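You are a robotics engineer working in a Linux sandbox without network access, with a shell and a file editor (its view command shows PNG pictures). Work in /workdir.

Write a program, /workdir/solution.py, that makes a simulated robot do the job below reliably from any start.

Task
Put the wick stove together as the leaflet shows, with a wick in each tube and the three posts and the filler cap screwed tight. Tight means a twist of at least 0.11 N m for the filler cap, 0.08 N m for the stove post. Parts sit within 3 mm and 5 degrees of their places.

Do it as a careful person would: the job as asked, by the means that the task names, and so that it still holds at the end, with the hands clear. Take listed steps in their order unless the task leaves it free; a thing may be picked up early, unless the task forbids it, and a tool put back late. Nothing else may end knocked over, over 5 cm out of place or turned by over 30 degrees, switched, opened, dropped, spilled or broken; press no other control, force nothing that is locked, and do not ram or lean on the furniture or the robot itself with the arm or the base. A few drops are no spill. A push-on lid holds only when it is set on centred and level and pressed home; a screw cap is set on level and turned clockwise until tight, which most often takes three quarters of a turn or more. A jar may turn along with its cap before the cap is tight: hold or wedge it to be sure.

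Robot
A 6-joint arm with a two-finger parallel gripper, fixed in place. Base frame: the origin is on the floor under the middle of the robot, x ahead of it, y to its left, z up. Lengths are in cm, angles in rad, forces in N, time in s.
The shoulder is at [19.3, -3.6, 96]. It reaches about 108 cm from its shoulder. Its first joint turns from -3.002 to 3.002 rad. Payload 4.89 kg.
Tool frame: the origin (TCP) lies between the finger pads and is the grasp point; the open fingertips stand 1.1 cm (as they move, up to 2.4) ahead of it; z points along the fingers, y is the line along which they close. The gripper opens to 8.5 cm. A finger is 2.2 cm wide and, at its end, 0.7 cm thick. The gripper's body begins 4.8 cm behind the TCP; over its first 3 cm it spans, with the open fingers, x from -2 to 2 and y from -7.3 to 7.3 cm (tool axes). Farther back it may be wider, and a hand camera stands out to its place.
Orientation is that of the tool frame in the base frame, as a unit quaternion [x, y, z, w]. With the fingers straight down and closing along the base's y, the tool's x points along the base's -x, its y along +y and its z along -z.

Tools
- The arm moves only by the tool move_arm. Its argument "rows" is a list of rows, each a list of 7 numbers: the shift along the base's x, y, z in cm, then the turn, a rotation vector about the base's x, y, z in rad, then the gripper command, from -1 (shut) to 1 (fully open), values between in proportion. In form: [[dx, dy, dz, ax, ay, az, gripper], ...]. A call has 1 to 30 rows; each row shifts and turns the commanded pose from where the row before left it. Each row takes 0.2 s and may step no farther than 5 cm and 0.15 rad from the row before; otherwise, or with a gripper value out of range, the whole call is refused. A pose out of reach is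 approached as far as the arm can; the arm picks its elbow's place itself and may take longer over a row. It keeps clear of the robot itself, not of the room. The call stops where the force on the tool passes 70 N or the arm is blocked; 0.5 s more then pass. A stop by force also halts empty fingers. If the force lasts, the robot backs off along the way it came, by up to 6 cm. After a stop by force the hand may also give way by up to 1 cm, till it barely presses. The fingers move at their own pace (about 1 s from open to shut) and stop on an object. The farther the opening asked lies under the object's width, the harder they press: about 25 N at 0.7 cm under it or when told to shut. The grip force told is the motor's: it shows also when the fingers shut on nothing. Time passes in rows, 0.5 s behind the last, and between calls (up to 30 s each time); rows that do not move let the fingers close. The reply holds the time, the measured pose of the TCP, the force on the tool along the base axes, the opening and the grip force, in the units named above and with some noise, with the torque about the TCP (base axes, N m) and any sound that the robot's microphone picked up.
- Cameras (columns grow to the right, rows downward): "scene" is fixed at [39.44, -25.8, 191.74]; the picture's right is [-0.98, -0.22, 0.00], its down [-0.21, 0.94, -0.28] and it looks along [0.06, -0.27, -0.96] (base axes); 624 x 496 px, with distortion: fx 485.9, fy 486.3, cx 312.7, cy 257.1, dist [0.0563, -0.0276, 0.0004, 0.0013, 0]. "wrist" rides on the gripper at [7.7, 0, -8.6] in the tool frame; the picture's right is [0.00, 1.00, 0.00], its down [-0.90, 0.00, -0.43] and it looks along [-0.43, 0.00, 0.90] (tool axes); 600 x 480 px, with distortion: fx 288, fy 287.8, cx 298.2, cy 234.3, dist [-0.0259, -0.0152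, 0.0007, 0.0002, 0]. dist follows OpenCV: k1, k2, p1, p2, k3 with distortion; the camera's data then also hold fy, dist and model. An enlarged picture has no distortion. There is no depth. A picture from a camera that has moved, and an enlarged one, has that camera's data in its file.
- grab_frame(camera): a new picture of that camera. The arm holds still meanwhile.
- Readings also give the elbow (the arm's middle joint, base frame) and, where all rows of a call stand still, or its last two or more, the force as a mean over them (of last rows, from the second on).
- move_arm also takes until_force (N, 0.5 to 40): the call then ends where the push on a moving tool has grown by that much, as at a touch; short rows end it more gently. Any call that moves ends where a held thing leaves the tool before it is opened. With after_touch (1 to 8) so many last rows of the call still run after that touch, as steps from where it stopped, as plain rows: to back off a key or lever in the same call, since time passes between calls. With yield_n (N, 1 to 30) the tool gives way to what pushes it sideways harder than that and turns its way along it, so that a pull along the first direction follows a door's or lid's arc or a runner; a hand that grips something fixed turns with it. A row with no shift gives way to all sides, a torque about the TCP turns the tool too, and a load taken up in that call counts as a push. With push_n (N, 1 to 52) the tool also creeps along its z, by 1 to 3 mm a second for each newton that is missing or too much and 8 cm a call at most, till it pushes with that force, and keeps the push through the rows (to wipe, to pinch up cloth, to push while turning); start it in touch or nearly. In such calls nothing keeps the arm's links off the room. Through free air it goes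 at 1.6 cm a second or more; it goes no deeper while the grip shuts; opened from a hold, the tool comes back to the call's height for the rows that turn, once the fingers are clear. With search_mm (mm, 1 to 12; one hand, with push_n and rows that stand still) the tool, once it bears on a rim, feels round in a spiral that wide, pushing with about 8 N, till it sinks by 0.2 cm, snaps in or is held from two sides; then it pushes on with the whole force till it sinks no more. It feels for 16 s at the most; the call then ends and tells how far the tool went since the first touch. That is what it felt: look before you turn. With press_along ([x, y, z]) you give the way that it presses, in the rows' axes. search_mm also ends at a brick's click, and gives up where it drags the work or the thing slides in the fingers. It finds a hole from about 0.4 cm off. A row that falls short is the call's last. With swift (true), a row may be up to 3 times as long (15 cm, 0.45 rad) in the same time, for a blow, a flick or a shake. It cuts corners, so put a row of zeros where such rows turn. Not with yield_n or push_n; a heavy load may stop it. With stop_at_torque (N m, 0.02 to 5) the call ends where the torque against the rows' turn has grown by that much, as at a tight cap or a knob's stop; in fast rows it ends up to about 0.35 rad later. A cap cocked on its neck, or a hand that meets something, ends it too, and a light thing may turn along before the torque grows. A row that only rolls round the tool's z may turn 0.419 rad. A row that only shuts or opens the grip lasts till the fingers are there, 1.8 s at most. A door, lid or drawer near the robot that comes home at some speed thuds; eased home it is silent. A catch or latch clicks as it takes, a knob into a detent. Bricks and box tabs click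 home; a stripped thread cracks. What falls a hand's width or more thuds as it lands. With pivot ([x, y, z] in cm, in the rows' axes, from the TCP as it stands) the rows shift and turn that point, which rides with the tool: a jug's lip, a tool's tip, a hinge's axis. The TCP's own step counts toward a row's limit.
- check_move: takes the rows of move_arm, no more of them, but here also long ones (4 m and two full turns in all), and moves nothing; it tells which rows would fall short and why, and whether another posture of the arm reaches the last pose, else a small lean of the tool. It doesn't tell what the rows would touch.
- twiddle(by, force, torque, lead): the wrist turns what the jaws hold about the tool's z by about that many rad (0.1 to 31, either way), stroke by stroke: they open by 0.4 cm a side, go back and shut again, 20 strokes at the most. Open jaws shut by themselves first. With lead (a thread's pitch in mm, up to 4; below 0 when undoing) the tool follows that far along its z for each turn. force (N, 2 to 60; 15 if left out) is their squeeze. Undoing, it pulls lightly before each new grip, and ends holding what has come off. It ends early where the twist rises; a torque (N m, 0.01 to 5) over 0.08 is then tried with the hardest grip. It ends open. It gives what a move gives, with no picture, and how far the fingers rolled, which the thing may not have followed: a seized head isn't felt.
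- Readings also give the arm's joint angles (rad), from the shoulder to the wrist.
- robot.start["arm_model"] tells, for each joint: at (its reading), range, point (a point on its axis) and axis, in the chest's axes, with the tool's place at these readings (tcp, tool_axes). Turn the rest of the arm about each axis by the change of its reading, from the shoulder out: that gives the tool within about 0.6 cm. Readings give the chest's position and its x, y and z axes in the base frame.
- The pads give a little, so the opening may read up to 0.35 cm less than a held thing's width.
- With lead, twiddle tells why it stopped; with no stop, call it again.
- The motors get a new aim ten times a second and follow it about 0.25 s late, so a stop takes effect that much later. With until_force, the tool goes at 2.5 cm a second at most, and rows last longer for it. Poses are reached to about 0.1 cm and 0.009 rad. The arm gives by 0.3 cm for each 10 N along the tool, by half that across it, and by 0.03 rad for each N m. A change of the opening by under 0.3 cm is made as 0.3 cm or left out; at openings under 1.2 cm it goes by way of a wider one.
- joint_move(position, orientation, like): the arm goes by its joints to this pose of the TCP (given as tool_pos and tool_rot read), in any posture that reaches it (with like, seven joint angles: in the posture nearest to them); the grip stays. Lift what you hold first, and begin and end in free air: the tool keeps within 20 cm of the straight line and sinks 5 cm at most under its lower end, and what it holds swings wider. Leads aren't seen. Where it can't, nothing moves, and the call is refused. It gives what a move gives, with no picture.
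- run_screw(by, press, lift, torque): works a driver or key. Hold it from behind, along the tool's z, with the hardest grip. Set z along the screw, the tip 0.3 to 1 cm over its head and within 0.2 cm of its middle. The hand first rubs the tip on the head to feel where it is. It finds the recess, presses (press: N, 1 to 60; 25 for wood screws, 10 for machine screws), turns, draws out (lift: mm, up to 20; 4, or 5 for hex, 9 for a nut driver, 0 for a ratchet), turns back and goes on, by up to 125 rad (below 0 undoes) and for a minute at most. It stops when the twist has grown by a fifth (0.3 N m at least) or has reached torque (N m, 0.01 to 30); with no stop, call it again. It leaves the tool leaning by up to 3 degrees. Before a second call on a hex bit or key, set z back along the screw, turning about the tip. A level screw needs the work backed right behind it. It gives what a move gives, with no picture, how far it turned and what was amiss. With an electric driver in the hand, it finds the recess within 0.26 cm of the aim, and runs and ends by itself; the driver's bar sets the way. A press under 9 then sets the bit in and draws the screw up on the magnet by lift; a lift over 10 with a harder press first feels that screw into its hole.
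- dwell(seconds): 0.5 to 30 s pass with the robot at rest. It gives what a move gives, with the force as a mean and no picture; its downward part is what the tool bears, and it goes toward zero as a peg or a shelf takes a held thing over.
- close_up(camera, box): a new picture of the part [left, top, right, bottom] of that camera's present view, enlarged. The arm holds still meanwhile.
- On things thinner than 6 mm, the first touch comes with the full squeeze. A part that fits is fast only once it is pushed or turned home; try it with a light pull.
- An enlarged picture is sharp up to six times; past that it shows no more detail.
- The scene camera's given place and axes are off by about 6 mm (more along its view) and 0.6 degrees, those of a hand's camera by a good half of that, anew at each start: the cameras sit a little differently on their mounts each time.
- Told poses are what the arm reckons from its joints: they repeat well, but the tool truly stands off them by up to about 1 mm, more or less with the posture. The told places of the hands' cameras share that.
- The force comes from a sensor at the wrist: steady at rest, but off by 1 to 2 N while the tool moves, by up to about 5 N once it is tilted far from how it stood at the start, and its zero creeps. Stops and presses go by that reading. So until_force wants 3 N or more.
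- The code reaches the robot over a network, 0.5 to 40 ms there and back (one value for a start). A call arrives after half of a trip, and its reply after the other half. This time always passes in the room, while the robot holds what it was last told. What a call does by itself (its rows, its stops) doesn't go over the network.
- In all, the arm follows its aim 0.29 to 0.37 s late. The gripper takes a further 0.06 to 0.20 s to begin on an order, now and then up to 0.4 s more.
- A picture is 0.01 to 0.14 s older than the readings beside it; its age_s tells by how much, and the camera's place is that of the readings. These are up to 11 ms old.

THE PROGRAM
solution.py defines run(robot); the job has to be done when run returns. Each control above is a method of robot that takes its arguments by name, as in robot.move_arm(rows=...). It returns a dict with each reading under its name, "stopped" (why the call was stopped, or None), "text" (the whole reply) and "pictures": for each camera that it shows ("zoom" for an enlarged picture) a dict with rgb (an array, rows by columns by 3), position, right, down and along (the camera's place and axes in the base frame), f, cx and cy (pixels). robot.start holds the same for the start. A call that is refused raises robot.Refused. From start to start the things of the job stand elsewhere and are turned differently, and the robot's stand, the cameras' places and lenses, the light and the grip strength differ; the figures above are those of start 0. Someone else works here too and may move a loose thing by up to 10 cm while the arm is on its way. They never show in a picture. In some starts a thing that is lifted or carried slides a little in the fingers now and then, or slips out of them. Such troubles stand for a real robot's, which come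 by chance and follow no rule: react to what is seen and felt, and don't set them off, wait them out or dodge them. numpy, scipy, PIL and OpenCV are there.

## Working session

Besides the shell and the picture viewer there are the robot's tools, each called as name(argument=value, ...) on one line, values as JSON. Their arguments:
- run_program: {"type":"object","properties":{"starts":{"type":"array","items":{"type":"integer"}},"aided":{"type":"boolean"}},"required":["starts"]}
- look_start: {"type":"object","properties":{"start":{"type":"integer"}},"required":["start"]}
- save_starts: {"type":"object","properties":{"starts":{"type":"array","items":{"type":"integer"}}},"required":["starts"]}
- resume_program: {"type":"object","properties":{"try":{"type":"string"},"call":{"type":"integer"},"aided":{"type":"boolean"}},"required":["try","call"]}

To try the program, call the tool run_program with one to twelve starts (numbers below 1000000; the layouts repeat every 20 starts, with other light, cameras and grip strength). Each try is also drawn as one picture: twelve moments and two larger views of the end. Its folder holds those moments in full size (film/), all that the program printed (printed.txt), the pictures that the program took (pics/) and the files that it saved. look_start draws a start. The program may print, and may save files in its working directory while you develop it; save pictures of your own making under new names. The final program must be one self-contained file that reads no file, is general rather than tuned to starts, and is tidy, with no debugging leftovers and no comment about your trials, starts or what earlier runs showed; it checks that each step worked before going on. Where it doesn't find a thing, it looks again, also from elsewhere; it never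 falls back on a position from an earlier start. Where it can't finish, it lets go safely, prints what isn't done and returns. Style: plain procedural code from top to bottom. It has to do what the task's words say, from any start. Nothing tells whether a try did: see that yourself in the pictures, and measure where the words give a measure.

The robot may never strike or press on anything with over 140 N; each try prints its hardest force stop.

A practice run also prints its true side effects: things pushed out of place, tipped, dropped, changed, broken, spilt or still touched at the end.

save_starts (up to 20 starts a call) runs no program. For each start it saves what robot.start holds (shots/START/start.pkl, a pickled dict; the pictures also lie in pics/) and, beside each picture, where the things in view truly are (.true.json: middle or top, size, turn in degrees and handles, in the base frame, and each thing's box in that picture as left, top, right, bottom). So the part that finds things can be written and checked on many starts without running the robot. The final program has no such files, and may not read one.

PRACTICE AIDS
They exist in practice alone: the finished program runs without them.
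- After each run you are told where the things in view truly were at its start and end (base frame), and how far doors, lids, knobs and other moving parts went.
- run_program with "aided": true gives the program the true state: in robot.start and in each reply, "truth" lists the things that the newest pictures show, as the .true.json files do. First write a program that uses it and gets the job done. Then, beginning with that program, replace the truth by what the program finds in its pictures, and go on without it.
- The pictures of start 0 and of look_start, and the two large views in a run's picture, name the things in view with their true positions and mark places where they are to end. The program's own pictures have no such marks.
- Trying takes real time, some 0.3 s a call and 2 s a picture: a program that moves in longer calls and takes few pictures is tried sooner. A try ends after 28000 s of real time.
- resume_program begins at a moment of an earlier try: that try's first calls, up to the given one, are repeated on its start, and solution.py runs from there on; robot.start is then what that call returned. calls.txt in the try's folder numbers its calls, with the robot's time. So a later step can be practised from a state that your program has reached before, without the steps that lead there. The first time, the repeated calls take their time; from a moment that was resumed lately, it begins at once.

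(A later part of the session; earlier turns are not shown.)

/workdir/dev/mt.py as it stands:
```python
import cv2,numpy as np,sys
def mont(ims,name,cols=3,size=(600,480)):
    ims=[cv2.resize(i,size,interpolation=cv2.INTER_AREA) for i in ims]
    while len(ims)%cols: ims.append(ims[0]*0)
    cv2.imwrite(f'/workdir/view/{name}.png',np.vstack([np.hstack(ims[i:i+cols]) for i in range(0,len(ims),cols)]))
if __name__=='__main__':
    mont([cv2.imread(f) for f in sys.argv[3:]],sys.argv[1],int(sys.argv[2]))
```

run_program(starts=[40,41,42,43,45,46,47,48,50,52,53,55])

```text
start 40: the program ran to its end; ended at 1191 s after 567 calls; force stops 0; side effects: none; picture: runs/053_start40/film.png
truly, at the start (base frame, cm): stove tank middle [46.3, -61.0, 77.6], turned -133.0 degrees; burner plate middle [60.8, -46.9, 74.4], turned -138.0 degrees; narrow chimney middle [64.5, -25.6, 76.5], turned -162.0 degrees; middle chimney middle [31.8, -73.2, 77.4], turned -134.0 degrees; green jacket middle [29.6, -96.9, 78.3], turned -94.0 degrees; flame spreader middle [8.0, -85.4, 74.5], turned -5.0 degrees; pan ring middle [78.1, -38.5, 74.2], turned -115.0 degrees; filler cap middle [54.2, -84.0, 73.8], turned -68.0 degrees; stove post middle [21.2, -65.4, 80.9], turned -129.0 degrees; stove post middle [18.0, -69.3, 80.9], turned -129.0 degrees; stove post middle [14.9, -73.2, 80.9], turned -129.0 degrees; grooved post middle [-4.0, -92.4, 83.2], turned -135.0 degrees; grooved post middle [-7.7, -96.1, 83.2], turned -135.0 degrees; grooved post middle [-11.4, -99.8, 83.2], turned -135.0 degrees; grooved post middle [-15.1, -103.4, 83.2], turned -135.0 degrees; corner post block middle [-9.5, -97.9, 74.9], turned -135.0 degrees
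truly, at the end (base frame, cm): stove tank middle [46.3, -61.0, 77.6], turned -133.0 degrees; burner plate middle [46.3, -61.1, 82.4], turned -42.0 degrees; stiff wick middle [49.8, -62.2, 81.8], turned -178.0 degrees; stiff wick middle [42.9, -59.7, 81.8], turned 137.0 degrees; narrow chimney middle [46.3, -61.1, 84.9], turned -175.0 degrees; middle chimney middle [46.3, -60.9, 85.8], turned -88.0 degrees; green jacket middle [46.3, -61.1, 86.7], turned -32.0 degrees; flame spreader middle [46.3, -61.1, 89.1], turned -18.0 degrees; pan ring middle [46.3, -61.0, 94.1], turned -132.0 degrees; filler cap middle [40.4, -55.5, 80.1], turned -135.0 degrees; stove post middle [48.1, -53.0, 86.7], turned -116.0 degrees; stove post middle [52.3, -66.5, 86.7], turned 143.0 degrees; stove post middle [38.5, -63.4, 86.7], turned -6.0 degrees

start 41: the program ran to its end; ended at 1246 s after 597 calls; force stops 0; side effects: none; picture: runs/053_start41/film.png
truly, at the start (base frame, cm): stove tank middle [58.4, -54.0, 77.6], turned -136.0 degrees; burner plate middle [76.8, -42.1, 74.4], turned -136.0 degrees; stiff wick middle [64.6, -32.0, 76.3], turned -132.0 degrees; stiff wick middle [62.1, -34.6, 76.3], turned -132.0 degrees; stiff wick middle [72.2, -29.2, 76.3], turned -132.0 degrees; stiff wick middle [69.8, -31.8, 76.3], turned -132.0 degrees; stiff wick middle [67.4, -34.5, 76.3], turned -132.0 degrees; stiff wick middle [65.0, -37.2, 76.3], turned -132.0 degrees; narrow chimney middle [77.5, -18.1, 76.5], turned 171.0 degrees; middle chimney middle [48.9, -71.6, 77.4], turned -141.0 degrees; green jacket middle [71.0, -81.5, 78.3], turned 85.0 degrees; flame spreader middle [26.6, -76.0, 74.5], turned -77.0 degrees; pan ring middle [93.0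, -30.3, 74.2], turned -119.0 degrees; filler cap middle [34.3, -55.9, 73.8], turned 76.0 degrees; stove post middle [42.5, -60.2, 80.9], turned -140.0 degrees; stove post middle [38.7, -63.4, 80.9], turned -140.0 degrees
truly, at the end (base frame, cm): stove tank middle [58.5, -53.9, 77.6], turned -136.0 degrees; burner plate middle [58.6, -54.0, 82.4], turned 133.0 degrees; stiff wick middle [57.2, -50.5, 81.8], turned -76.0 degrees; stiff wick middle [59.8, -57.4, 81.8], turned 180.0 degrees; stiff wick middle [55.0, -55.3, 81.8], turned 58.0 degrees; narrow chimney middle [58.6, -54.0, 84.9], turned 79.0 degrees; middle chimney middle [58.5, -53.9, 85.8], turned -69.0 degrees; green jacket middle [58.6, -54.0, 86.7], turned 40.0 degrees; flame spreader middle [58.6, -53.9, 89.1], turned -108.0 degrees; pan ring middle [58.4, -53.9, 94.1], turned -136.0 degrees; filler cap middle [52.9, -48.2, 80.1], turned 105.0 degrees; stove post middle [60.8, -46.1, 86.7], turned 167.0 degrees; stove post middle [64.1, -59.9, 86.7], turned -158.0 degrees; stove post middle [50.5, -55.9, 86.7], turned 34.0 degrees; post block middle [38.7, -63.4, 74.4], turned -140.0 degrees

start 42: the program ran to its end; ended at 724 s after 495 calls; force stops 0; side effects: none; picture: runs/053_start42/film.png
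truly, at the start (base frame, cm): stove tank middle [57.3, -50.7, 77.6], turned -141.0 degrees; burner plate middle [78.7, -43.6, 74.4], turned -142.0 degrees; stiff wick middle [67.2, -20.4, 76.3], turned -133.0 degrees; stiff wick middle [64.7, -23.0, 76.3], turned -133.0 degrees; stiff wick middle [62.3, -25.6, 76.3], turned -133.0 degrees; stiff wick middle [59.8, -28.3, 76.3], turned -133.0 degrees; stiff wick middle [70.0, -23.0, 76.3], turned -133.0 degrees; stiff wick middle [67.5, -25.6, 76.3], turned -133.0 degrees; stiff wick middle [65.0, -28.2, 76.3], turned -133.0 degrees; stiff wick middle [62.6, -30.9, 76.3], turned -133.0 degrees; narrow chimney middle [80.5, -10.7, 76.5], turned -70.0 degrees; middle chimney middle [47.4, -66.0, 77.4], turned -132.0 degrees; green jacket middle [43.2, -79.6, 78.3], turned 44.0 degrees; flame spreader middle [25.0, -78.7, 74.5], turned -124.0 degrees; pan ring middle [88.7, -27.9, 74.2], turned -115.0 degrees; filler cap middle [36.9, -44.4, 73.8], turned -64.0 degrees
truly, at the end (base frame, cm): stove tank middle [57.4, -50.7, 77.6], turned -141.0 degrees; burner plate middle [57.3, -50.8, 82.4], turned 129.0 degrees; stiff wick middle [67.2, -20.3, 76.3], turned -133.0 degrees; stiff wick middle [64.8, -23.0, 76.3], turned -133.0 degrees; stiff wick middle [62.3, -25.6, 76.3], turned -133.0 degrees; stiff wick middle [60.0, -28.3, 76.3], turned -147.0 degrees; stiff wick middle [70.0, -22.9, 76.3], turned -133.0 degrees; stiff wick middle [67.6, -25.6, 76.3], turned -133.0 degrees; stiff wick middle [65.1, -28.2, 76.3], turned -133.0 degrees; stiff wick middle [54.1, -49.0, 81.8], turned -80.0 degrees; narrow chimney middle [80.5, -10.7, 76.5], turned -70.0 degrees; middle chimney middle [47.4, -66.0, 77.4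], turned -132.0 degrees; green jacket middle [43.2, -79.6, 78.3], turned 44.0 degrees; flame spreader middle [25.0, -78.7, 74.5], turned -124.0 degrees; pan ring middle [88.7, -27.9, 74.2], turned -115.0 degrees; filler cap middle [52.3, -44.5, 80.1], turned 8.0 degrees
[141] the wick has slipped out of the fingers
[225] the wick does not go into its place
[313] the wick does not go into its place
[400] the wick does not go into its place
[487] the wick does not go into its place
Stopped: the wick does not go into its place. Not fitted: wick, wick, wick, wick, wick, wick, wick, narrow chimney, flame spreader, middle chimney, green jacket, post, post, post, pan ring.

start 43: the program ran to its end; ended at 1129 s after 559 calls; force stops 0; side effects: none; picture: runs/053_start43/film.png
truly, at the start (base frame, cm): stove tank middle [45.8, -55.2, 77.6], turned -141.0 degrees; burner plate middle [67.6, -47.2, 74.4], turned -125.0 degrees; stiff wick middle [59.1, -29.2, 76.3], turned -132.0 degrees; stiff wick middle [56.7, -31.9, 76.3], turned -132.0 degrees; stiff wick middle [54.3, -34.5, 76.3], turned -132.0 degrees; stiff wick middle [51.8, -37.2, 76.3], turned -132.0 degrees; stiff wick middle [61.9, -31.8, 76.3], turned -132.0 degrees; stiff wick middle [59.5, -34.4, 76.3], turned -132.0 degrees; stiff wick middle [57.1, -37.1, 76.3], turned -132.0 degrees; stiff wick middle [54.6, -39.8, 76.3], turned -132.0 degrees; narrow chimney middle [65.0, -24.0, 76.5], turned -43.0 degrees; middle chimney middle [57.7, -78.9, 77.4], turned -117.0 degrees; green jacket middle [19.4, -84.5, 78.3], turned 14.0 degrees; flame spreader middle [6.8, -77.1, 74.5], turned -63.0 degrees; pan ring middle [82.1, -33.4, 74.2], turned -125.0 degrees; filler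 cap middle [35.3, -71.5, 73.8], turned -18.0 degrees
truly, at the end (base frame, cm): stove tank middle [45.8, -55.2, 77.6], turned -140.0 degrees; burner plate middle [45.7, -55.2, 82.4], turned 84.0 degrees; stiff wick middle [49.1, -56.9, 81.8], turned -157.0 degrees; stiff wick middle [42.5, -53.5, 81.8], turned -94.0 degrees; narrow chimney middle [45.7, -55.3, 84.9], turned -123.0 degrees; middle chimney middle [45.6, -55.2, 85.8], turned -18.0 degrees; green jacket middle [45.7, -55.2, 86.7], turned 54.0 degrees; flame spreader middle [45.7, -55.3, 89.1], turned 52.0 degrees; pan ring middle [45.7, -55.3, 94.1], turned -140.0 degrees; filler cap middle [40.6, -49.1, 80.1], turned 1.0 degrees; stove post middle [48.6, -47.5, 86.7], turned 171.0 degrees; stove post middle [51.1, -61.5, 86.7], turned 57.0 degrees; stove post middle [37.7, -56.6, 86.7], turned -30.0 degrees

start 45: the program ran to its end; ended at 1339 s after 679 calls; force stops 0; side effects: none; picture: runs/053_start45/film.png
truly, at the start (base frame, cm): stove tank middle [50.9, -57.1, 77.6], turned -134.0 degrees; burner plate middle [69.7, -50.0, 74.4], turned -136.0 degrees; stiff wick middle [58.6, -26.4, 76.3], turned -126.0 degrees; stiff wick middle [56.5, -29.3, 76.3], turned -126.0 degrees; stiff wick middle [54.4, -32.2, 76.3], turned -126.0 degrees; stiff wick middle [52.3, -35.1, 76.3], turned -126.0 degrees; stiff wick middle [61.7, -28.6, 76.3], turned -126.0 degrees; stiff wick middle [59.6, -31.5, 76.3], turned -126.0 degrees; stiff wick middle [57.5, -34.4, 76.3], turned -126.0 degrees; stiff wick middle [55.3, -37.4, 76.3], turned -126.0 degrees; narrow chimney middle [69.1, -19.4, 76.5], turned 102.0 degrees; middle chimney middle [37.5, -70.7, 77.4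], turned -135.0 degrees; green jacket middle [44.0, -84.4, 78.3], turned -26.0 degrees; flame spreader middle [17.2, -79.3, 74.5], turned -108.0 degrees; pan ring middle [81.9, -31.7, 74.2], turned -126.0 degrees; filler cap middle [7.8, -75.8, 73.8], turned -36.0 degrees
truly, at the end (base frame, cm): stove tank middle [50.8, -57.1, 77.6], turned -134.0 degrees; burner plate middle [50.8, -57.0, 82.4], turned -89.0 degrees; stiff wick middle [49.4, -53.7, 81.8], turned -93.0 degrees; stiff wick middle [54.3, -58.5, 81.8], turned -120.0 degrees; stiff wick middle [47.4, -55.8, 81.8], turned -104.0 degrees; narrow chimney middle [50.7, -57.0, 84.9], turned -2.0 degrees; middle chimney middle [50.7, -57.0, 85.8], turned -74.0 degrees; green jacket middle [50.8, -57.1, 86.7], turned 94.0 degrees; flame spreader middle [50.7, -56.9, 89.1], turned -152.0 degrees; pan ring middle [50.9, -57.0, 94.1], turned -134.0 degrees; filler cap middle [45.1, -51.5, 80.1], turned -14.0 degrees; stove post middle [52.8, -49.1, 86.7], turned 166.0 degrees; stove post middle [56.7, -62.8, 86.7], turned 171.0 degrees; stove post middle [42.9, -59.4, 86.7], turned -4.0 degrees
[463] the green jacket could not be picked up

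start 46: the program ran to its end; ended at 1146 s after 576 calls; force stops 0; side effects: none; picture: runs/053_start46/film.png
truly, at the start (base frame, cm): stove tank middle [48.5, -57.9, 77.6], turned -128.0 degrees; burner plate middle [64.8, -46.1, 74.4], turned -136.0 degrees; stiff wick middle [59.8, -27.4, 76.3], turned -140.0 degrees; stiff wick middle [57.1, -29.7, 76.3], turned -140.0 degrees; stiff wick middle [54.3, -32.1, 76.3], turned -140.0 degrees; stiff wick middle [51.6, -34.4, 76.3], turned -140.0 degrees; stiff wick middle [62.3, -30.3, 76.3], turned -140.0 degrees; stiff wick middle [59.5, -32.6, 76.3], turned -140.0 degrees; stiff wick middle [56.8, -35.0, 76.3], turned -140.0 degrees; stiff wick middle [54.0, -37.3, 76.3], turned -140.0 degrees; narrow chimney middle [64.4, -21.5, 76.5], turned -143.0 degrees; middle chimney middle [33.8, -71.3, 77.4], turned 18.0 degrees; green jacket middle [21.3, -86.6, 78.3], turned -109.0 degrees; flame spreader middle [56.7, -75.2, 74.5], turned -151.0 degrees; pan ring middle [81.6, -35.0, 74.2], turned -115.0 degrees; filler cap middle [16.9, -64.0, 73.8], turned 66.0 degrees
truly, at the end (base frame, cm): stove tank middle [48.6, -57.9, 77.6], turned -128.0 degrees; burner plate middle [48.6, -58.0, 82.4], turned -83.0 degrees; stiff wick middle [52.1, -58.9, 81.8], turned -158.0 degrees; stiff wick middle [44.9, -56.9, 81.8], turned -142.0 degrees; narrow chimney middle [48.6, -58.0, 84.9], turned -76.0 degrees; middle chimney middle [48.5, -57.9, 85.8], turned 29.0 degrees; green jacket middle [48.6, -57.9, 86.7], turned -162.0 degrees; flame spreader middle [48.5, -57.9, 89.1], turned 126.0 degrees; pan ring middle [48.5, -57.9, 94.1], turned -128.0 degrees; filler cap middle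 [42.2, -53.0, 80.1], turned -10.0 degrees; stove post middle [49.7, -49.8, 86.7], turned 114.0 degrees; stove post middle [55.0, -63.0, 86.7], turned 112.0 degrees; stove post middle [41.0, -61.0, 86.7], turned -14.0 degrees

start 47: the program ran to its end; ended at 1274 s after 606 calls; force stops 0; side effects: none; picture: runs/053_start47/film.png
truly, at the start (base frame, cm): stove tank middle [59.9, -54.4, 77.6], turned -137.0 degrees; burner plate middle [80.8, -46.0, 74.4], turned -125.0 degrees; stiff wick middle [71.0, -22.9, 76.3], turned -137.0 degrees; stiff wick middle [68.3, -25.3, 76.3], turned -137.0 degrees; stiff wick middle [65.7, -27.8, 76.3], turned -137.0 degrees; stiff wick middle [63.1, -30.2, 76.3], turned -137.0 degrees; stiff wick middle [73.6, -25.7, 76.3], turned -137.0 degrees; stiff wick middle [70.9, -28.1, 76.3], turned -137.0 degrees; stiff wick middle [68.3, -30.6, 76.3], turned -137.0 degrees; stiff wick middle [65.6, -33.0, 76.3], turned -137.0 degrees; narrow chimney middle [79.7, -13.4, 76.5], turned 50.0 degrees; middle chimney middle [49.8, -72.5, 77.4], turned -107.0 degrees; green jacket middle [36.0, -82.8, 78.3], turned -50.0 degrees; flame spreader middle [22.3, -76.3, 74.5], turned 117.0 degrees; pan ring middle [94.6, -28.0, 74.2], turned -28.0 degrees; filler cap middle [70.5, -71.8, 73.8], turned -58.0 degrees
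truly, at the end (base frame, cm): stove tank middle [59.6, -54.6, 77.6], turned -140.0 degrees; burner plate middle [59.6, -54.6, 82.4], turned -140.0 degrees; stiff wick middle [62.9, -56.3, 81.8], turned -170.0 degrees; stiff wick middle [56.4, -52.9, 81.8], turned 175.0 degrees; narrow chimney middle [59.6, -54.6, 84.9], turned -60.0 degrees; middle chimney middle [59.4, -54.6, 85.8], turned -140.0 degrees; green jacket middle [59.6, -54.6, 86.7], turned -70.0 degrees; flame spreader middle [59.5, -54.5, 89.1], turned 142.0 degrees; pan ring middle [59.7, -54.6, 94.1], turned -141.0 degrees; filler cap middle [54.5, -48.4, 80.1], turned -108.0 degrees; stove post middle [62.5, -46.9, 86.7], turned 132.0 degrees; stove post middle [64.9, -60.9, 86.7], turned -48.0 degrees; stove post middle [51.5, -56.0, 86.7], turned -65.0 degrees
[95] the burner plate has slipped out of the fingers

start 48: the program ran to its end; ended at 1156 s after 557 calls; force stops 0; side effects: none; picture: runs/053_start48/film.png
truly, at the start (base frame, cm): stove tank middle [52.2, -52.0, 77.6], turned -138.0 degrees; burner plate middle [73.3, -44.9, 74.4], turned -131.0 degrees; stiff wick middle [63.3, -21.5, 76.3], turned -137.0 degrees; stiff wick middle [60.6, -23.9, 76.3], turned -137.0 degrees; stiff wick middle [58.0, -26.4, 76.3], turned -137.0 degrees; stiff wick middle [55.3, -28.8, 76.3], turned -137.0 degrees; stiff wick middle [65.8, -24.3, 76.3], turned -137.0 degrees; stiff wick middle [63.2, -26.7, 76.3], turned -137.0 degrees; stiff wick middle [60.6, -29.1, 76.3], turned -137.0 degrees; stiff wick middle [57.9, -31.6, 76.3], turned -137.0 degrees; narrow chimney middle [74.5, -14.5, 76.5], turned -135.0 degrees; middle chimney middle [42.7, -74.1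, 77.4], turned 142.0 degrees; green jacket middle [36.9, -91.6, 78.3], turned -148.0 degrees; flame spreader middle [18.0, -74.1, 74.5], turned 118.0 degrees; pan ring middle [87.1, -29.2, 74.2], turned -123.0 degrees; filler cap middle [21.7, -61.3, 73.8], turned -140.0 degrees
truly, at the end (base frame, cm): stove tank middle [52.2, -51.9, 77.6], turned -138.0 degrees; burner plate middle [52.2, -51.9, 82.4], turned 131.0 degrees; stiff wick middle [50.9, -48.4, 81.8], turned -153.0 degrees; stiff wick middle [53.5, -55.4, 81.8], turned 147.0 degrees; narrow chimney middle [52.2, -51.8, 84.9], turned -139.0 degrees; middle chimney middle [52.2, -51.8, 85.8], turned 93.0 degrees; green jacket middle [52.3, -51.9, 86.7], turned -78.0 degrees; flame spreader middle [52.1, -51.8, 89.1], turned 100.0 degrees; pan ring middle [52.2, -51.8, 94.1], turned -138.0 degrees; filler cap middle [46.8, -45.9, 80.1], turned -61.0 degrees; stove post middle [54.7, -44.1, 86.7], turned 149.0 degrees; stove post middle [57.7, -58.0, 86.7], turned 59.0 degrees; stove post middle [44.2, -53.6, 86.7], turned -30.0 degrees

start 50: the program ran to its end; ended at 1209 s after 595 calls; force stops 0; side effects: none; picture: runs/053_start50/film.png
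truly, at the start (base frame, cm): stove tank middle [52.7, -55.0, 77.6], turned -128.0 degrees; burner plate middle [69.7, -42.7, 74.4], turned -149.0 degrees; stiff wick middle [63.8, -27.8, 76.3], turned -130.0 degrees; narrow chimney middle [73.7, -15.5, 76.5], turned 95.0 degrees; middle chimney middle [51.6, -83.2, 77.4], turned -155.0 degrees; green jacket middle [25.6, -89.1, 78.3], turned -50.0 degrees; flame spreader middle [14.5, -75.8, 74.5], turned 137.0 degrees; pan ring middle [86.2, -30.8, 74.2], turned -119.0 degrees; filler cap middle [48.4, -72.2, 73.8], turned -9.0 degrees; stove post middle [31.0, -64.2, 80.9], turned -135.0 degrees; stove post middle [27.5, -67.8, 80.9], turned -135.0 degrees; stove post middle [24.0, -71.3, 80.9], turned -135.0 degrees; grooved post middle [3.0, -85.3, 83.2], turned -135.0 degrees; grooved post middle [-0.6, -89.0, 83.2], turned -135.0 degrees; grooved post middle [-4.3, -92.7, 83.2], turned -135.0 degrees; post block middle [27.5, -67.8, 74.4], turned -135.0 degrees
truly, at the end (base frame, cm): stove tank middle [52.6, -55.0, 77.6], turned -128.0 degrees; burner plate middle [52.7, -55.1, 82.4], turned 141.0 degrees; stiff wick middle [56.2, -56.0, 81.8], turned -159.0 degrees; stiff wick middle [49.1, -54.0, 81.8], turned -143.0 degrees; narrow chimney middle [52.7, -55.0, 84.9], turned 86.0 degrees; middle chimney middle [52.6, -55.0, 85.8], turned 138.0 degrees; green jacket middle [52.7, -55.1, 86.7], turned -88.0 degrees; flame spreader middle [52.7, -55.0, 89.1], turned 38.0 degrees; pan ring middle [52.6, -55.0, 94.1], turned -129.0 degrees; filler cap middle [46.4, -50.0, 80.1], turned -31.0 degrees; stove post middle [53.8, -46.9, 86.7], turned 141.0 degrees; stove post middle [59.0, -60.1, 86.7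], turned 129.0 degrees; stove post middle [45.0, -58.0, 86.7], turned -21.0 degrees

start 52: the program ran to its end; ended at 1183 s after 562 calls; force stops 0; side effects: none; picture: runs/053_start52/film.png
truly, at the start (base frame, cm): stove tank middle [62.1, -49.8, 77.6], turned -134.0 degrees; burner plate middle [85.2, -40.5, 74.4], turned -126.0 degrees; stiff wick middle [71.5, -24.3, 76.3], turned -118.0 degrees; stiff wick middle [69.8, -27.5, 76.3], turned -118.0 degrees; stiff wick middle [68.1, -30.7, 76.3], turned -118.0 degrees; stiff wick middle [66.4, -33.9, 76.3], turned -118.0 degrees; stiff wick middle [74.8, -26.1, 76.3], turned -118.0 degrees; stiff wick middle [73.1, -29.3, 76.3], turned -118.0 degrees; stiff wick middle [71.4, -32.5, 76.3], turned -118.0 degrees; stiff wick middle [69.7, -35.7, 76.3], turned -118.0 degrees; narrow chimney middle [79.2, -10.2, 76.5], turned 14.0 degrees; middle chimney middle [55.3, -68.7, 77.4], turned -111.0 degrees; green jacket middle [62.2, -84.7, 78.3], turned -63.0 degrees; flame spreader middle [25.8, -76.4, 74.5], turned 84.0 degrees; pan ring middle [96.6, -22.9, 74.2], turned -119.0 degrees; filler cap middle [21.6, -68.4, 73.8], turned -105.0 degrees
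truly, at the end (base frame, cm): stove tank middle [62.1, -49.7, 77.6], turned -134.0 degrees; burner plate middle [62.2, -49.8, 82.4], turned 137.0 degrees; stiff wick middle [60.6, -46.4, 81.8], turned -59.0 degrees; stiff wick middle [63.6, -53.1, 81.8], turned 175.0 degrees; stiff wick middle [60.8, -53.2, 81.8], turned 92.0 degrees; narrow chimney middle [62.2, -49.9, 84.9], turned -14.0 degrees; middle chimney middle [62.1, -49.7, 85.8], turned 160.0 degrees; green jacket middle [62.1, -49.8, 86.7], turned 27.0 degrees; flame spreader middle [62.2, -49.8, 89.1], turned 86.0 degrees; pan ring middle [62.1, -49.7, 94.1], turned -134.0 degrees; filler cap middle [56.3, -44.2, 80.1], turned -112.0 degrees; stove post middle [64.0, -41.8, 86.7], turned 132.0 degrees; stove post middle [68.0, -55.4, 86.7], turned -89.0 degrees; stove post middle [54.2, -52.0, 86.7], turned -33.0 degrees

start 53: the program ran to its end; ended at 1204 s after 568 calls; force stops 0; side effects: none; picture: runs/053_start53/film.png
truly, at the start (base frame, cm): stove tank middle [51.1, -44.4, 77.6], turned -129.0 degrees; burner plate middle [71.3, -35.4, 74.4], turned -142.0 degrees; stiff wick middle [61.8, -12.8, 76.3], turned -141.0 degrees; stiff wick middle [59.0, -15.1, 76.3], turned -141.0 degrees; stiff wick middle [56.2, -17.4, 76.3], turned -141.0 degrees; stiff wick middle [53.4, -19.7, 76.3], turned -141.0 degrees; stiff wick middle [64.2, -15.7, 76.3], turned -141.0 degrees; stiff wick middle [61.4, -18.0, 76.3], turned -141.0 degrees; stiff wick middle [58.6, -20.3, 76.3], turned -141.0 degrees; stiff wick middle [55.8, -22.6, 76.3], turned -141.0 degrees; narrow chimney middle [72.3, -5.0, 76.5], turned 53.0 degrees; middle chimney middle [35.9, -58.7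, 77.4], turned -128.0 degrees; green jacket middle [41.5, -74.6, 78.3], turned 174.0 degrees; flame spreader middle [12.4, -72.5, 74.5], turned 64.0 degrees; pan ring middle [83.3, -18.2, 74.2], turned -134.0 degrees; filler cap middle [30.4, -40.0, 73.8], turned -162.0 degrees
truly, at the end (base frame, cm): stove tank middle [51.0, -44.4, 77.6], turned -129.0 degrees; burner plate middle [51.0, -44.5, 82.4], turned -128.0 degrees; stiff wick middle [49.2, -41.2, 81.8], turned -175.0 degrees; stiff wick middle [52.8, -47.6, 81.8], turned -159.0 degrees; stiff wick middle [52.1, -40.8, 81.8], turned 172.0 degrees; narrow chimney middle [51.1, -44.5, 84.9], turned 46.0 degrees; middle chimney middle [51.0, -44.4, 85.8], turned -44.0 degrees; green jacket middle [51.0, -44.4, 86.7], turned -150.0 degrees; flame spreader middle [51.0, -44.5, 89.1], turned 56.0 degrees; pan ring middle [51.0, -44.4, 94.1], turned -129.0 degrees; filler cap middle [44.8, -39.4, 80.1], turned 145.0 degrees; stove post middle [52.2, -36.2, 86.7], turned -97.0 degrees; stove post middle [57.4, -49.5, 86.7], turned 178.0 degrees; stove post middle [43.4, -47.4, 86.7], turned -15.0 degrees

start 55: the program ran to its end; ended at 90 s after 42 calls; force stops 0; side effects: none; picture: runs/053_start55/film.png
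truly, at the start (base frame, cm): stove tank middle [51.0, -59.8, 77.6], turned -143.0 degrees; burner plate middle [69.8, -49.7, 74.4], turned -122.0 degrees; stiff wick middle [63.7, -32.3, 76.3], turned -138.0 degrees; stiff wick middle [61.0, -34.7, 76.3], turned -138.0 degrees; stiff wick middle [58.3, -37.1, 76.3], turned -138.0 degrees; stiff wick middle [55.6, -39.4, 76.3], turned -138.0 degrees; stiff wick middle [66.3, -35.1, 76.3], turned -138.0 degrees; stiff wick middle [63.6, -37.5, 76.3], turned -138.0 degrees; stiff wick middle [60.9, -39.9, 76.3], turned -138.0 degrees; stiff wick middle [58.2, -42.3, 76.3], turned -138.0 degrees; narrow chimney middle [70.1, -27.2, 76.5], turned -127.0 degrees; middle chimney middle [43.8, -84.6, 77.4], turned -78.0 degrees; green jacket middle [31.6, -100.5, 78.3], turned -175.0 degrees; flame spreader middle [11.9, -85.1, 74.5], turned 96.0 degrees; pan ring middle [86.1, -37.3, 74.2], turned -119.0 degrees; filler cap middle [43.4, -45.8, 73.8], turned 11.0 degrees
truly, at the end (base frame, cm): stove tank middle [51.0, -59.8, 77.6], turned -143.0 degrees; burner plate middle [69.8, -49.7, 74.4], turned -122.0 degrees; stiff wick middle [63.7, -32.3, 76.3], turned -138.0 degrees; stiff wick middle [61.0, -34.7, 76.3], turned -138.0 degrees; stiff wick middle [58.3, -37.1, 76.3], turned -138.0 degrees; stiff wick middle [55.6, -39.4, 76.3], turned -138.0 degrees; stiff wick middle [66.3, -35.1, 76.3], turned -138.0 degrees; stiff wick middle [63.6, -37.5, 76.3], turned -138.0 degrees; stiff wick middle [60.9, -39.9, 76.3], turned -138.0 degrees; stiff wick middle [58.2, -42.3, 76.3], turned -138.0 degrees; narrow chimney middle [70.1, -27.2, 76.5], turned -127.0 degrees; middle chimney middle [43.8, -84.6, 77.4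], turned -78.0 degrees; green jacket middle [31.6, -100.5, 78.3], turned -175.0 degrees; flame spreader middle [11.9, -85.1, 74.5], turned 96.0 degrees; pan ring middle [86.1, -37.3, 74.2], turned -119.0 degrees; filler cap middle [43.4, -45.8, 73.8], turned 11.0 degrees
[41] the tank could not be measured
Stopped: the tank could not be measured. Not fitted: filler cap, burner plate, wick, wick, wick, wick, wick, wick, wick, wick, narrow chimney, flame spreader, middle chimney, green jacket, post, post, post, pan ring.
```

```bash
cd /workdir; cut -c1-170 runs/053_start55/log.txt | head -50; echo; grep -n "" runs/053_start42/log.txt | sed -n '/STEP 9/,$p' | cut -c1-210 | head -48
```

```text
[6]   fit#1 fit_standing tank q=0.34 n=1685 [ 50.318 -59.921  73.   ] d [0.017 0.088 0.   ] [0.    0.    0.012] tilt 0.000
[6]   fit#2 fit_standing tank q=0.18 n=1024 [  34.957 -102.329   73.   ] d [-0.344  0.109  0.   ] [0.    0.    0.014] tilt 0.000
[6] IDENTIFY tank (array([ 50.318, -59.921,  73.   ]), np.float64(0.0))
[8]   move_arm {'until_force': 15} 3 z 93.59 F [-0.2, 0.1, 0.4] T [-0.01, -0.03, 0.01] w 8.52 
[9]   fit#3 fit_standing tank q=0.25 n=562 [ 50.786 -60.804  73.   ] d [-0.032 -0.05   0.   ] [ 0.     0.    -0.005] tilt 0.000
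[9]   fit#4 calibrate tank q=0.49 n=562 [ 51.081 -60.637  72.252] d [ 0.295  0.167 -0.748] [-0.011 -0.001 -0.011] tilt 0.011
[16]   fit#5 fit_standing tank q=0.35 n=1699 [ 50.306 -59.964  73.   ] d [0.005 0.045 0.   ] [ 0.     0.    -0.007] tilt 0.000
[16]   fit#6 fit_standing tank q=0.20 n=1044 [  34.985 -102.237   73.   ] d [-0.102  0.2    0.   ] [0.    0.    0.001] tilt 0.000
[16] IDENTIFY tank (array([ 50.306, -59.964,  73.   ]), np.float64(0.0))
[18]   move_arm {'until_force': 15} 3 z 93.59 F [-0.1, 0.2, 0.3] T [-0.03, -0.01, 0.0] w 8.52 
[20]   fit#7 fit_standing tank q=0.29 n=562 [ 50.772 -60.878  73.   ] d [-0.034 -0.081  0.   ] [ 0.     0.    -0.011] tilt 0.000
[20]   fit#8 calibrate tank q=0.57 n=562 [ 51.09  -60.514  72.054] d [ 0.318  0.364 -0.946] [-0.002  0.007  0.01 ] tilt 0.007
[27]   fit#9 fit_standing tank q=0.36 n=1699 [ 50.297 -59.969  73.   ] d [-0.004  0.039  0.   ] [0.   0.   0.01] tilt 0.000
[27]   fit#10 fit_standing tank q=0.22 n=1037 [  35.013 -102.159   73.   ] d [-0.073  0.278  0.   ] [0.    0.    0.039] tilt 0.000
[27] IDENTIFY tank (array([ 50.297, -59.969,  73.   ]), np.float64(0.0))
[29]   move_arm {'until_force': 15} 3 z 93.55 F [-0.2, 0.1, 0.3] T [-0.03, -0.04, 0.01] w 8.52 
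[31]   fit#11 fit_standing tank q=0.27 n=562 [ 50.76  -60.861  73.   ] d [-0.037 -0.058  0.   ] [ 0.     0.    -0.013] tilt 0.000
[31]   fit#12 calibrate tank q=0.50 n=562 [ 51.048 -60.614  72.215] d [ 0.287  0.247 -0.785] [-0.009  0.003 -0.002] tilt 0.009
[38]   fit#13 fit_standing tank q=0.35 n=1697 [ 50.354 -59.98   73.   ] d [0.053 0.029 0.   ] [0.    0.    0.031] tilt 0.000
[38]   fit#14 fit_standing tank q=0.20 n=1054 [  34.943 -102.049   73.   ] d [0.213 0.388 0.   ] [0.    0.    0.043] tilt 0.000
[38] IDENTIFY tank (array([ 50.354, -59.98 ,  73.   ]), np.float64(0.0))
[40]   move_arm {'until_force': 15} 3 z 93.61 F [-0.1, 0.3, 0.4] T [-0.05, -0.02, 0.01] w 8.52 
[41]   fit#15 fit_standing tank q=0.26 n=562 [ 50.801 -60.89   73.   ] d [-0.053 -0.077  0.   ] [ 0.     0.    -0.024] tilt 0.000
[41]   fit#16 calibrate tank q=0.54 n=562 [ 51.125 -60.59   72.146] d [ 0.324  0.3   -0.854] [-0.006  0.003 -0.011] tilt 0.006
[41] TROUBLE the tank could not be measured
[42] END t 90 real 90
```

```bash
cd /workdir; python3 dev/mt.py a 3 runs/053_start55/fits/00{1,4,8}.jpg; sed -n '/slipped out/,$p' runs/053_start42/log.txt | cut -c1-200 | head -24;  grep -B14 "TROUBLE the wick has slipped" runs/053_start42/log.txt | cut -c1-220
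```

```text
[141] TROUBLE the wick has slipped out of the fingers
[144]   move_arm {'until_force': 15} 3 z 91.05 F [-0.3, -0.1, -0.3] T [0.03, -0.08, 0.03] w 8.48 
[145]   fit#78 recover wick q=0.91 n=56 [ 59.631 -28.376  73.591] d [-0.099  0.038  0.292] [-0.002 -0.006 -0.   ] tilt 0.006
[148]   fit#79 fit_standing tank q=0.85 n=1491 [ 57.25  -50.827  72.782] d [-0.     0.012  0.   ] [ 0.  0. -0.] tilt 0.000
[148] PLAN_GRASP wick [ 59.591 -28.364  80.217] lean 0.01 roll 1.27
[150]   move_arm {'until_force': 15} 4 z 87.45 F [0.1, -0.2, -0.1] T [0.02, 0.0, 0.05] w 2.0 
[151]   fit#80 fit_standing wick block q=0.71 n=375 [ 64.877 -25.709  72.8  ] d [ 0.018 -0.017  0.   ] [0.    0.    0.005] tilt 0.000
[153]   move_arm {'until_force': 6} 8 z 80.40 F [-0.3, 0.5, -0.2] T [-0.06, -0.07, 0.03] w 2.0 
[155]   move_arm {'until_force': 8} 9 z 84.33 F [-0.3, -0.4, -1.1] T [0.07, -0.04, 0.01] w 0.72 
[156]   fit#81 check_hold wick q=0.91 n=65 [ 59.596 -28.496  77.53 ] d [ 0.091 -0.046  0.004] [ 0.005 -0.012 -0.   ] tilt 0.019
[159]   move_arm {'until_force': 15} 1 z 93.24 F [0.0, 0.1, -0.4] T [0.0, -0.02, 0.04] w 0.72 
[161]   fit#82 check_hold wick q=0.89 n=65 [ 53.689 -51.866  86.449] d [ 0.02   0.038 -0.027] [-0.007  0.004  0.   ] tilt 0.006
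[162]   fit#83 track_tank tank q=0.90 n=188 [ 57.246 -50.856  72.79 ] d [-0.004 -0.028  0.007] [0. 0. 0.] tilt 0.000
[164]   fit#84 check_hold wick q=0.85 n=65 [ 53.692 -51.823  82.675] d [ 0.012 -0.001 -0.017] [ 0.     0.001 -0.   ] tilt 0.007
[165]   fit#85 track_tank tank q=0.87 n=149 [ 57.262 -50.811  72.791] d [0.015 0.045 0.001] [ 0.     0.    -0.001] tilt 0.000
[167]   move_arm {'until_force': 4} 26 z 86.05 F [-0.8, -0.9, -1.8] T [-0.02, -0.05, 0.03] w 0.72 stopped in row 22: the force on the tool changed by as much as was asked; the commanded pose now lies 
[168]   move_arm {'until_force': 4} 6 z 86.03 F [-0.5, -0.6, -1.1] T [0.03, -0.03, 0.03] w 0.72 stopped in row 4: the force on the tool changed by as much as was asked; the commanded pose now lies on 
[168] SINK wick attempt 0 gap 0.48 off [-0.07  -0.011]
[171]   fit#86 check_hold wick q=0.93 n=67 [ 53.508 -51.824  82.738] d [ 0.222  0.003 -0.001] [-0.001  0.043 -0.   ] tilt 0.042
[172]   fit#87 track_tank tank q=0.89 n=150 [ 57.279 -50.826  72.777] d [ 0.018 -0.016 -0.014] [ 0.  0. -0.] tilt 0.000
[174]   move_arm {'until_force': 4} 26 z 86.32 F [-0.8, -0.6, -0.8] T [0.0, -0.02, 0.03] w 0.72 stopped in row 20: the force on the tool changed by as much as was asked; the commanded pose now lies on
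[175]   move_arm {'until_force': 4} 8 z 86.33 F [-0.9, 0.1, 0.0] T [0.01, -0.02, 0.03] w 0.72 stopped in row 2: the force on the tool changed by as much as was asked; the commanded pose now lies on th
[175] SINK wick attempt 1 gap 0.77 off [-0.076  0.008]
[178]   fit#88 check_hold wick q=0.93 n=68 [ 53.527 -51.894  82.718] d [ 0.202 -0.006 -0.002] [ 0.001  0.04  -0.   ] tilt 0.042
[130]   fit#72 sits_right wick q=0.89 n=46 [ 54.    -49.072  78.775] d [ 0.     0.    -0.008] [0. 0. 0.] tilt 0.000
[130]   fit#73 sits_right wick q=0.89 n=46 [ 54.001 -49.067  78.775] d [0.001 0.005 0.   ] [ 0.  0. -0.] tilt 0.000
[130]   fit#74 sits_right wick q=0.89 n=46 [ 54.    -49.072  78.775] d [ 0.     0.    -0.057] [0. 0. 0.] tilt 0.000
[130]   fit#75 sits_right wick q=0.89 n=46 [ 54.001 -49.067  78.775] d [0.001 0.005 0.   ] [ 0.  0. -0.] tilt 0.000
[130] SITS_RIGHT wick True [0. 0. 0.]
[130] STATE s11 call 130 t 230 real 222
[130] STEP 11 wick
[130] PLAN_GRASP wick [ 59.733 -28.365  79.926] lean 0.00 roll 1.27
[133]   move_arm {'until_force': 15} 4 z 87.16 F [-0.3, -0.4, 0.0] T [0.05, -0.07, 0.02] w 2.0 
[134]   fit#76 fit_standing wick block q=0.85 n=353 [ 64.859 -25.692  72.8  ] d [0.057 0.012 0.   ] [0. 0. 0.] tilt 0.000
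[136]   move_arm {'until_force': 6} 9 z 80.03 F [-0.1, -0.1, -0.3] T [0.02, -0.01, 0.04] w 2.0 
[139]   move_arm {'until_force': 8} 9 z 84.10 F [-0.4, -0.2, -1.0] T [0.02, -0.07, 0.02] w 0.76 
[140]   fit#77 check_hold wick q=0.89 n=66 [ 59.752 -28.433  77.28 ] d [ 0.038 -0.06  -0.001] [0.012 0.001 0.   ] tilt 0.011
[141]   move_arm {} 16 z 90.34 F [0.7, -0.6, -0.6] T [0.07, 0.08, 0.02] w 0.0 stopped in row 10: the held thing left the tool; the commanded pose is now the measured one
[141] TROUBLE the wick has slipped out of the fingers
```

View /workdir/view/a.png

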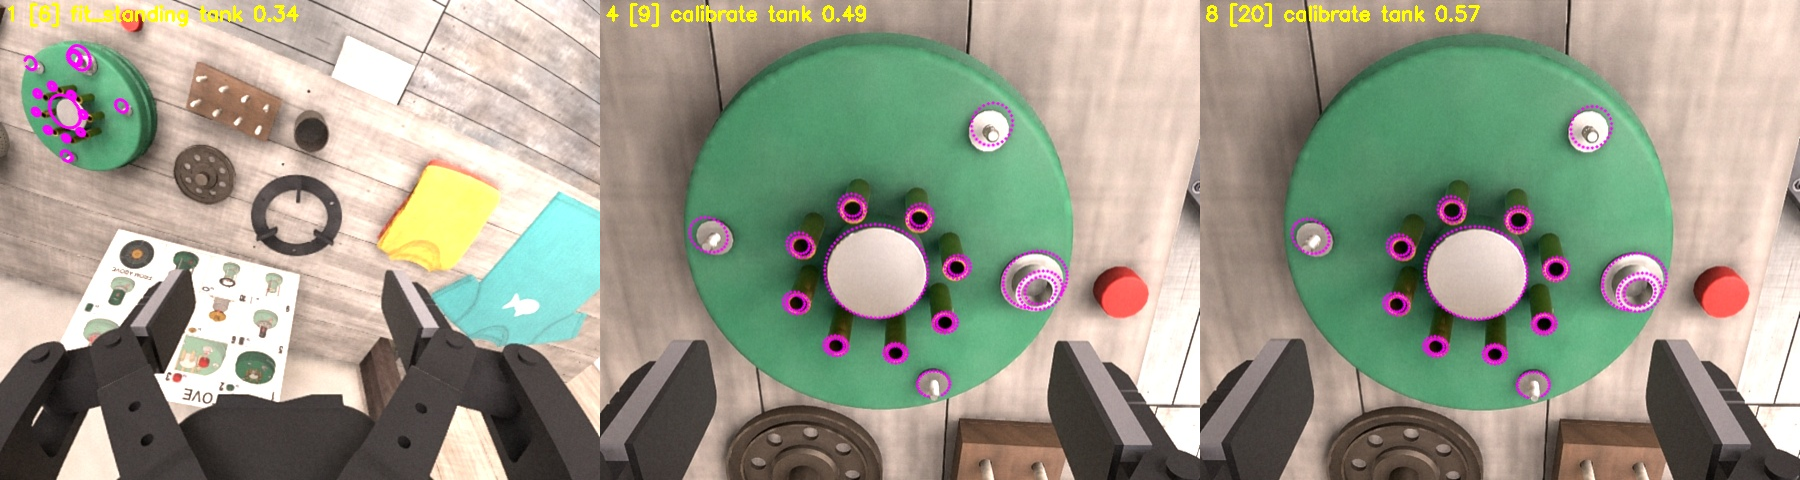

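```bash
cd /workdir; sed -n '/STEP 3 green/,/STEP 18/p' runs/053_start45/log.txt | grep -v "until_force': 15" | cut -c1-190 | head -44; python3 - <<'EOF'
import pickle,glob,numpy as np
from scipy.spatial.transform import Rotation as R
L=[]
for f in sorted(glob.glob('/workdir/runs/0[345]*/state_s1.pkl')):
    a=pickle.load(open(f,'rb'))['arm']; L.append([*a['lens'][0],*np.degrees(R.from_matrix(a['lens'][1]).as_rotvec())])
L=np.array(L); print(len(L),L.mean(0).round(2),L.std(0).round(2),np.abs(L).max(0).round(2))
EOF
```

```text
[412] STEP 3 green jacket
[412] PLAN_GRASP green jacket [ 38.537 -82.792  83.442] lean 0.00 roll -0.49
[416]   fit#190 fit_standing green jacket q=0.95 n=325 [ 44.109 -84.313  72.781] d [0.013 0.079 0.   ] [0. 0. 0.] tilt 0.000
[418]   move_arm {'until_force': 6} 9 z 83.56 F [-0.4, 0.7, 0.6] T [-0.05, -0.05, 0.02] w 2.0 
[422] PLAN_GRASP green jacket [ 38.699 -82.864  83.442] lean 0.00 roll -0.49
[426]   fit#191 fit_standing green jacket q=0.94 n=325 [ 44.139 -84.333  72.781] d [ 0.03  -0.019  0.   ] [0. 0. 0.] tilt 0.000
[428]   move_arm {'until_force': 6} 8 z 83.64 F [-0.6, 0.0, 0.8] T [0.02, -0.06, 0.03] w 2.0 
[431] PLAN_GRASP green jacket [ 38.73  -82.883  83.442] lean 0.00 roll -0.49
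[435]   fit#192 fit_standing green jacket q=0.94 n=325 [ 44.156 -84.301  72.781] d [0.017 0.032 0.   ] [0. 0. 0.] tilt 0.000
[437]   move_arm {'until_force': 6} 9 z 83.50 F [-0.2, 0.9, 0.8] T [-0.12, -0.01, 0.01] w 2.0 
[443] PLAN_GRASP green jacket [ 38.747 -82.851  83.442] lean 0.00 roll -0.49
[447]   fit#193 fit_standing green jacket q=0.95 n=325 [ 44.159 -84.329  72.781] d [ 0.003 -0.028  0.   ] [0. 0. 0.] tilt 0.000
[449]   move_arm {'until_force': 6} 9 z 83.60 F [-0.2, 0.9, 0.9] T [-0.1, -0.01, 0.03] w 2.0 
[452] PLAN_GRASP green jacket [ 38.75  -82.88   83.442] lean 0.00 roll -0.49
[456]   fit#194 fit_standing green jacket q=0.94 n=325 [ 44.2   -84.344  72.781] d [ 0.041 -0.015  0.   ] [0. 0. 0.] tilt 0.000
[458]   move_arm {'until_force': 6} 8 z 83.60 F [0.0, 0.6, 1.4] T [-0.06, 0.02, 0.03] w 2.0 
[463] TROUBLE the green jacket could not be picked up
[466]   fit#195 fit_standing tank q=0.70 n=1136 [ 50.933 -57.     72.798] d [-0.034  0.02   0.   ] [0.    0.    0.001] tilt 0.000
[466] PLAN_GRASP green jacket [ 38.791 -82.894  83.442] lean 0.00 roll -0.49
[469]   fit#196 fit_standing green jacket q=0.94 n=325 [ 44.161 -84.358  72.781] d [-0.039 -0.014  0.   ] [0. 0. 0.] tilt 0.000
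[471]   move_arm {'until_force': 6} 9 z 83.58 F [0.8, 0.6, 1.0] T [-0.07, 0.12, 0.03] w 2.0 
[474] PLAN_GRASP green jacket [ 38.752 -82.908  83.442] lean 0.00 roll -0.49
[478]   fit#197 fit_standing green jacket q=0.94 n=326 [ 44.187 -84.335  72.781] d [0.026 0.023 0.   ] [0. 0. 0.] tilt 0.000
[480]   move_arm {'until_force': 6} 8 z 83.60 F [0.2, 0.8, 0.9] T [-0.08, 0.04, 0.04] w 2.0 
[483] PLAN_GRASP green jacket [ 38.778 -82.885  83.442] lean 0.00 roll -0.49
[487]   fit#198 fit_standing green jacket q=0.95 n=325 [ 44.216 -84.333  72.781] d [0.029 0.001 0.   ] [0. 0. 0.] tilt 0.000
[489]   move_arm {'until_force': 6} 8 z 83.63 F [0.3, 0.4, 1.0] T [-0.03, 0.06, 0.03] w 2.0 
[493] PLAN_GRASP green jacket [ 38.807 -82.884  83.442] lean 0.00 roll -0.49
[497]   fit#199 fit_standing green jacket q=0.95 n=325 [ 44.214 -84.346  72.781] d [-0.002 -0.013  0.   ] [0. 0. 0.] tilt 0.000
[499]   move_arm {'until_force': 6} 9 z 83.56 F [0.4, 0.8, 1.1] T [-0.1, 0.08, 0.03] w 2.0 
[505] PLAN_GRASP green jacket [ 38.805 -82.897  83.442] lean 0.00 roll -0.49
[509]   fit#200 fit_standing green jacket q=0.96 n=326 [ 44.204 -84.383  72.781] d [-0.01  -0.037  0.   ] [0. 0. 0.] tilt 0.000
[511]   move_arm {'until_force': 6} 8 z 83.67 F [0.3, 0.2, 1.2] T [-0.01, 0.05, 0.03] w 2.0 
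[516]   move_arm {'until_force': 8} 9 z 87.57 F [0.1, 0.1, -1.1] T [0.0, 0.09, 0.02] w 0.12 
[517]   fit#201 check_hold green jacket q=0.92 n=251 [ 44.147 -84.308  76.728] d [0.028 0.    0.03 ] [0.006 0.003 0.   ] tilt 0.004
[522]   fit#202 check_hold green jacket q=0.95 n=251 [ 50.928 -56.995  92.412] d [ 0.002 -0.012  0.007] [0.001 0.    0.   ] tilt 0.001
[523]   fit#203 track_tank tank q=0.94 n=109 [ 50.941 -57.043  72.792] d [ 0.008 -0.043 -0.006] [ 0.  0. -0.] tilt 0.000
[525]   fit#204 check_hold green jacket q=0.96 n=210 [ 50.945 -57.1    82.391] d [ 0.017 -0.02  -0.011] [ 0.002  0.002 -0.   ] tilt 0.003
[526]   fit#205 track_tank tank q=0.87 n=159 [ 50.95  -57.063  72.787] d [ 0.009 -0.02  -0.005] [ 0.  0. -0.] tilt 0.000
[528]   move_arm {'until_force': 4} 8 z 92.15 F [0.0, 0.3, -0.3] T [-0.13, 0.0, 0.04] w 0.12 
[529]   move_arm {'until_force': 5} 8 z 92.11 F [-0.4, 2.8, 0.8] T [0.11, 0.11, 0.02] w 0.12 
[530]   move_arm {'until_force': 4} 8 z 92.20 F [-0.3, 3.4, -1.2] T [0.29, 0.04, -0.01] w 0.12 
[531]   move_arm {'until_force': 4} 6 z 91.98 F [0.5, 1.2, 1.1] T [-0.04, 0.08, 0.02] w 0.12 stopped in row 6: the force on the tool changed by as much as was asked; the commanded pose now l
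[532] SLIP_IN green jacket attempt 0 gap 0.01 off [-0.021 -0.209]
47 [ 0.01  0.04  0.03  0.02 -0.04  0.02] [0.21 0.19 0.34 0.23 0.27 0.24] [0.52 0.43 0.92 0.57 0.6  0.75]
```

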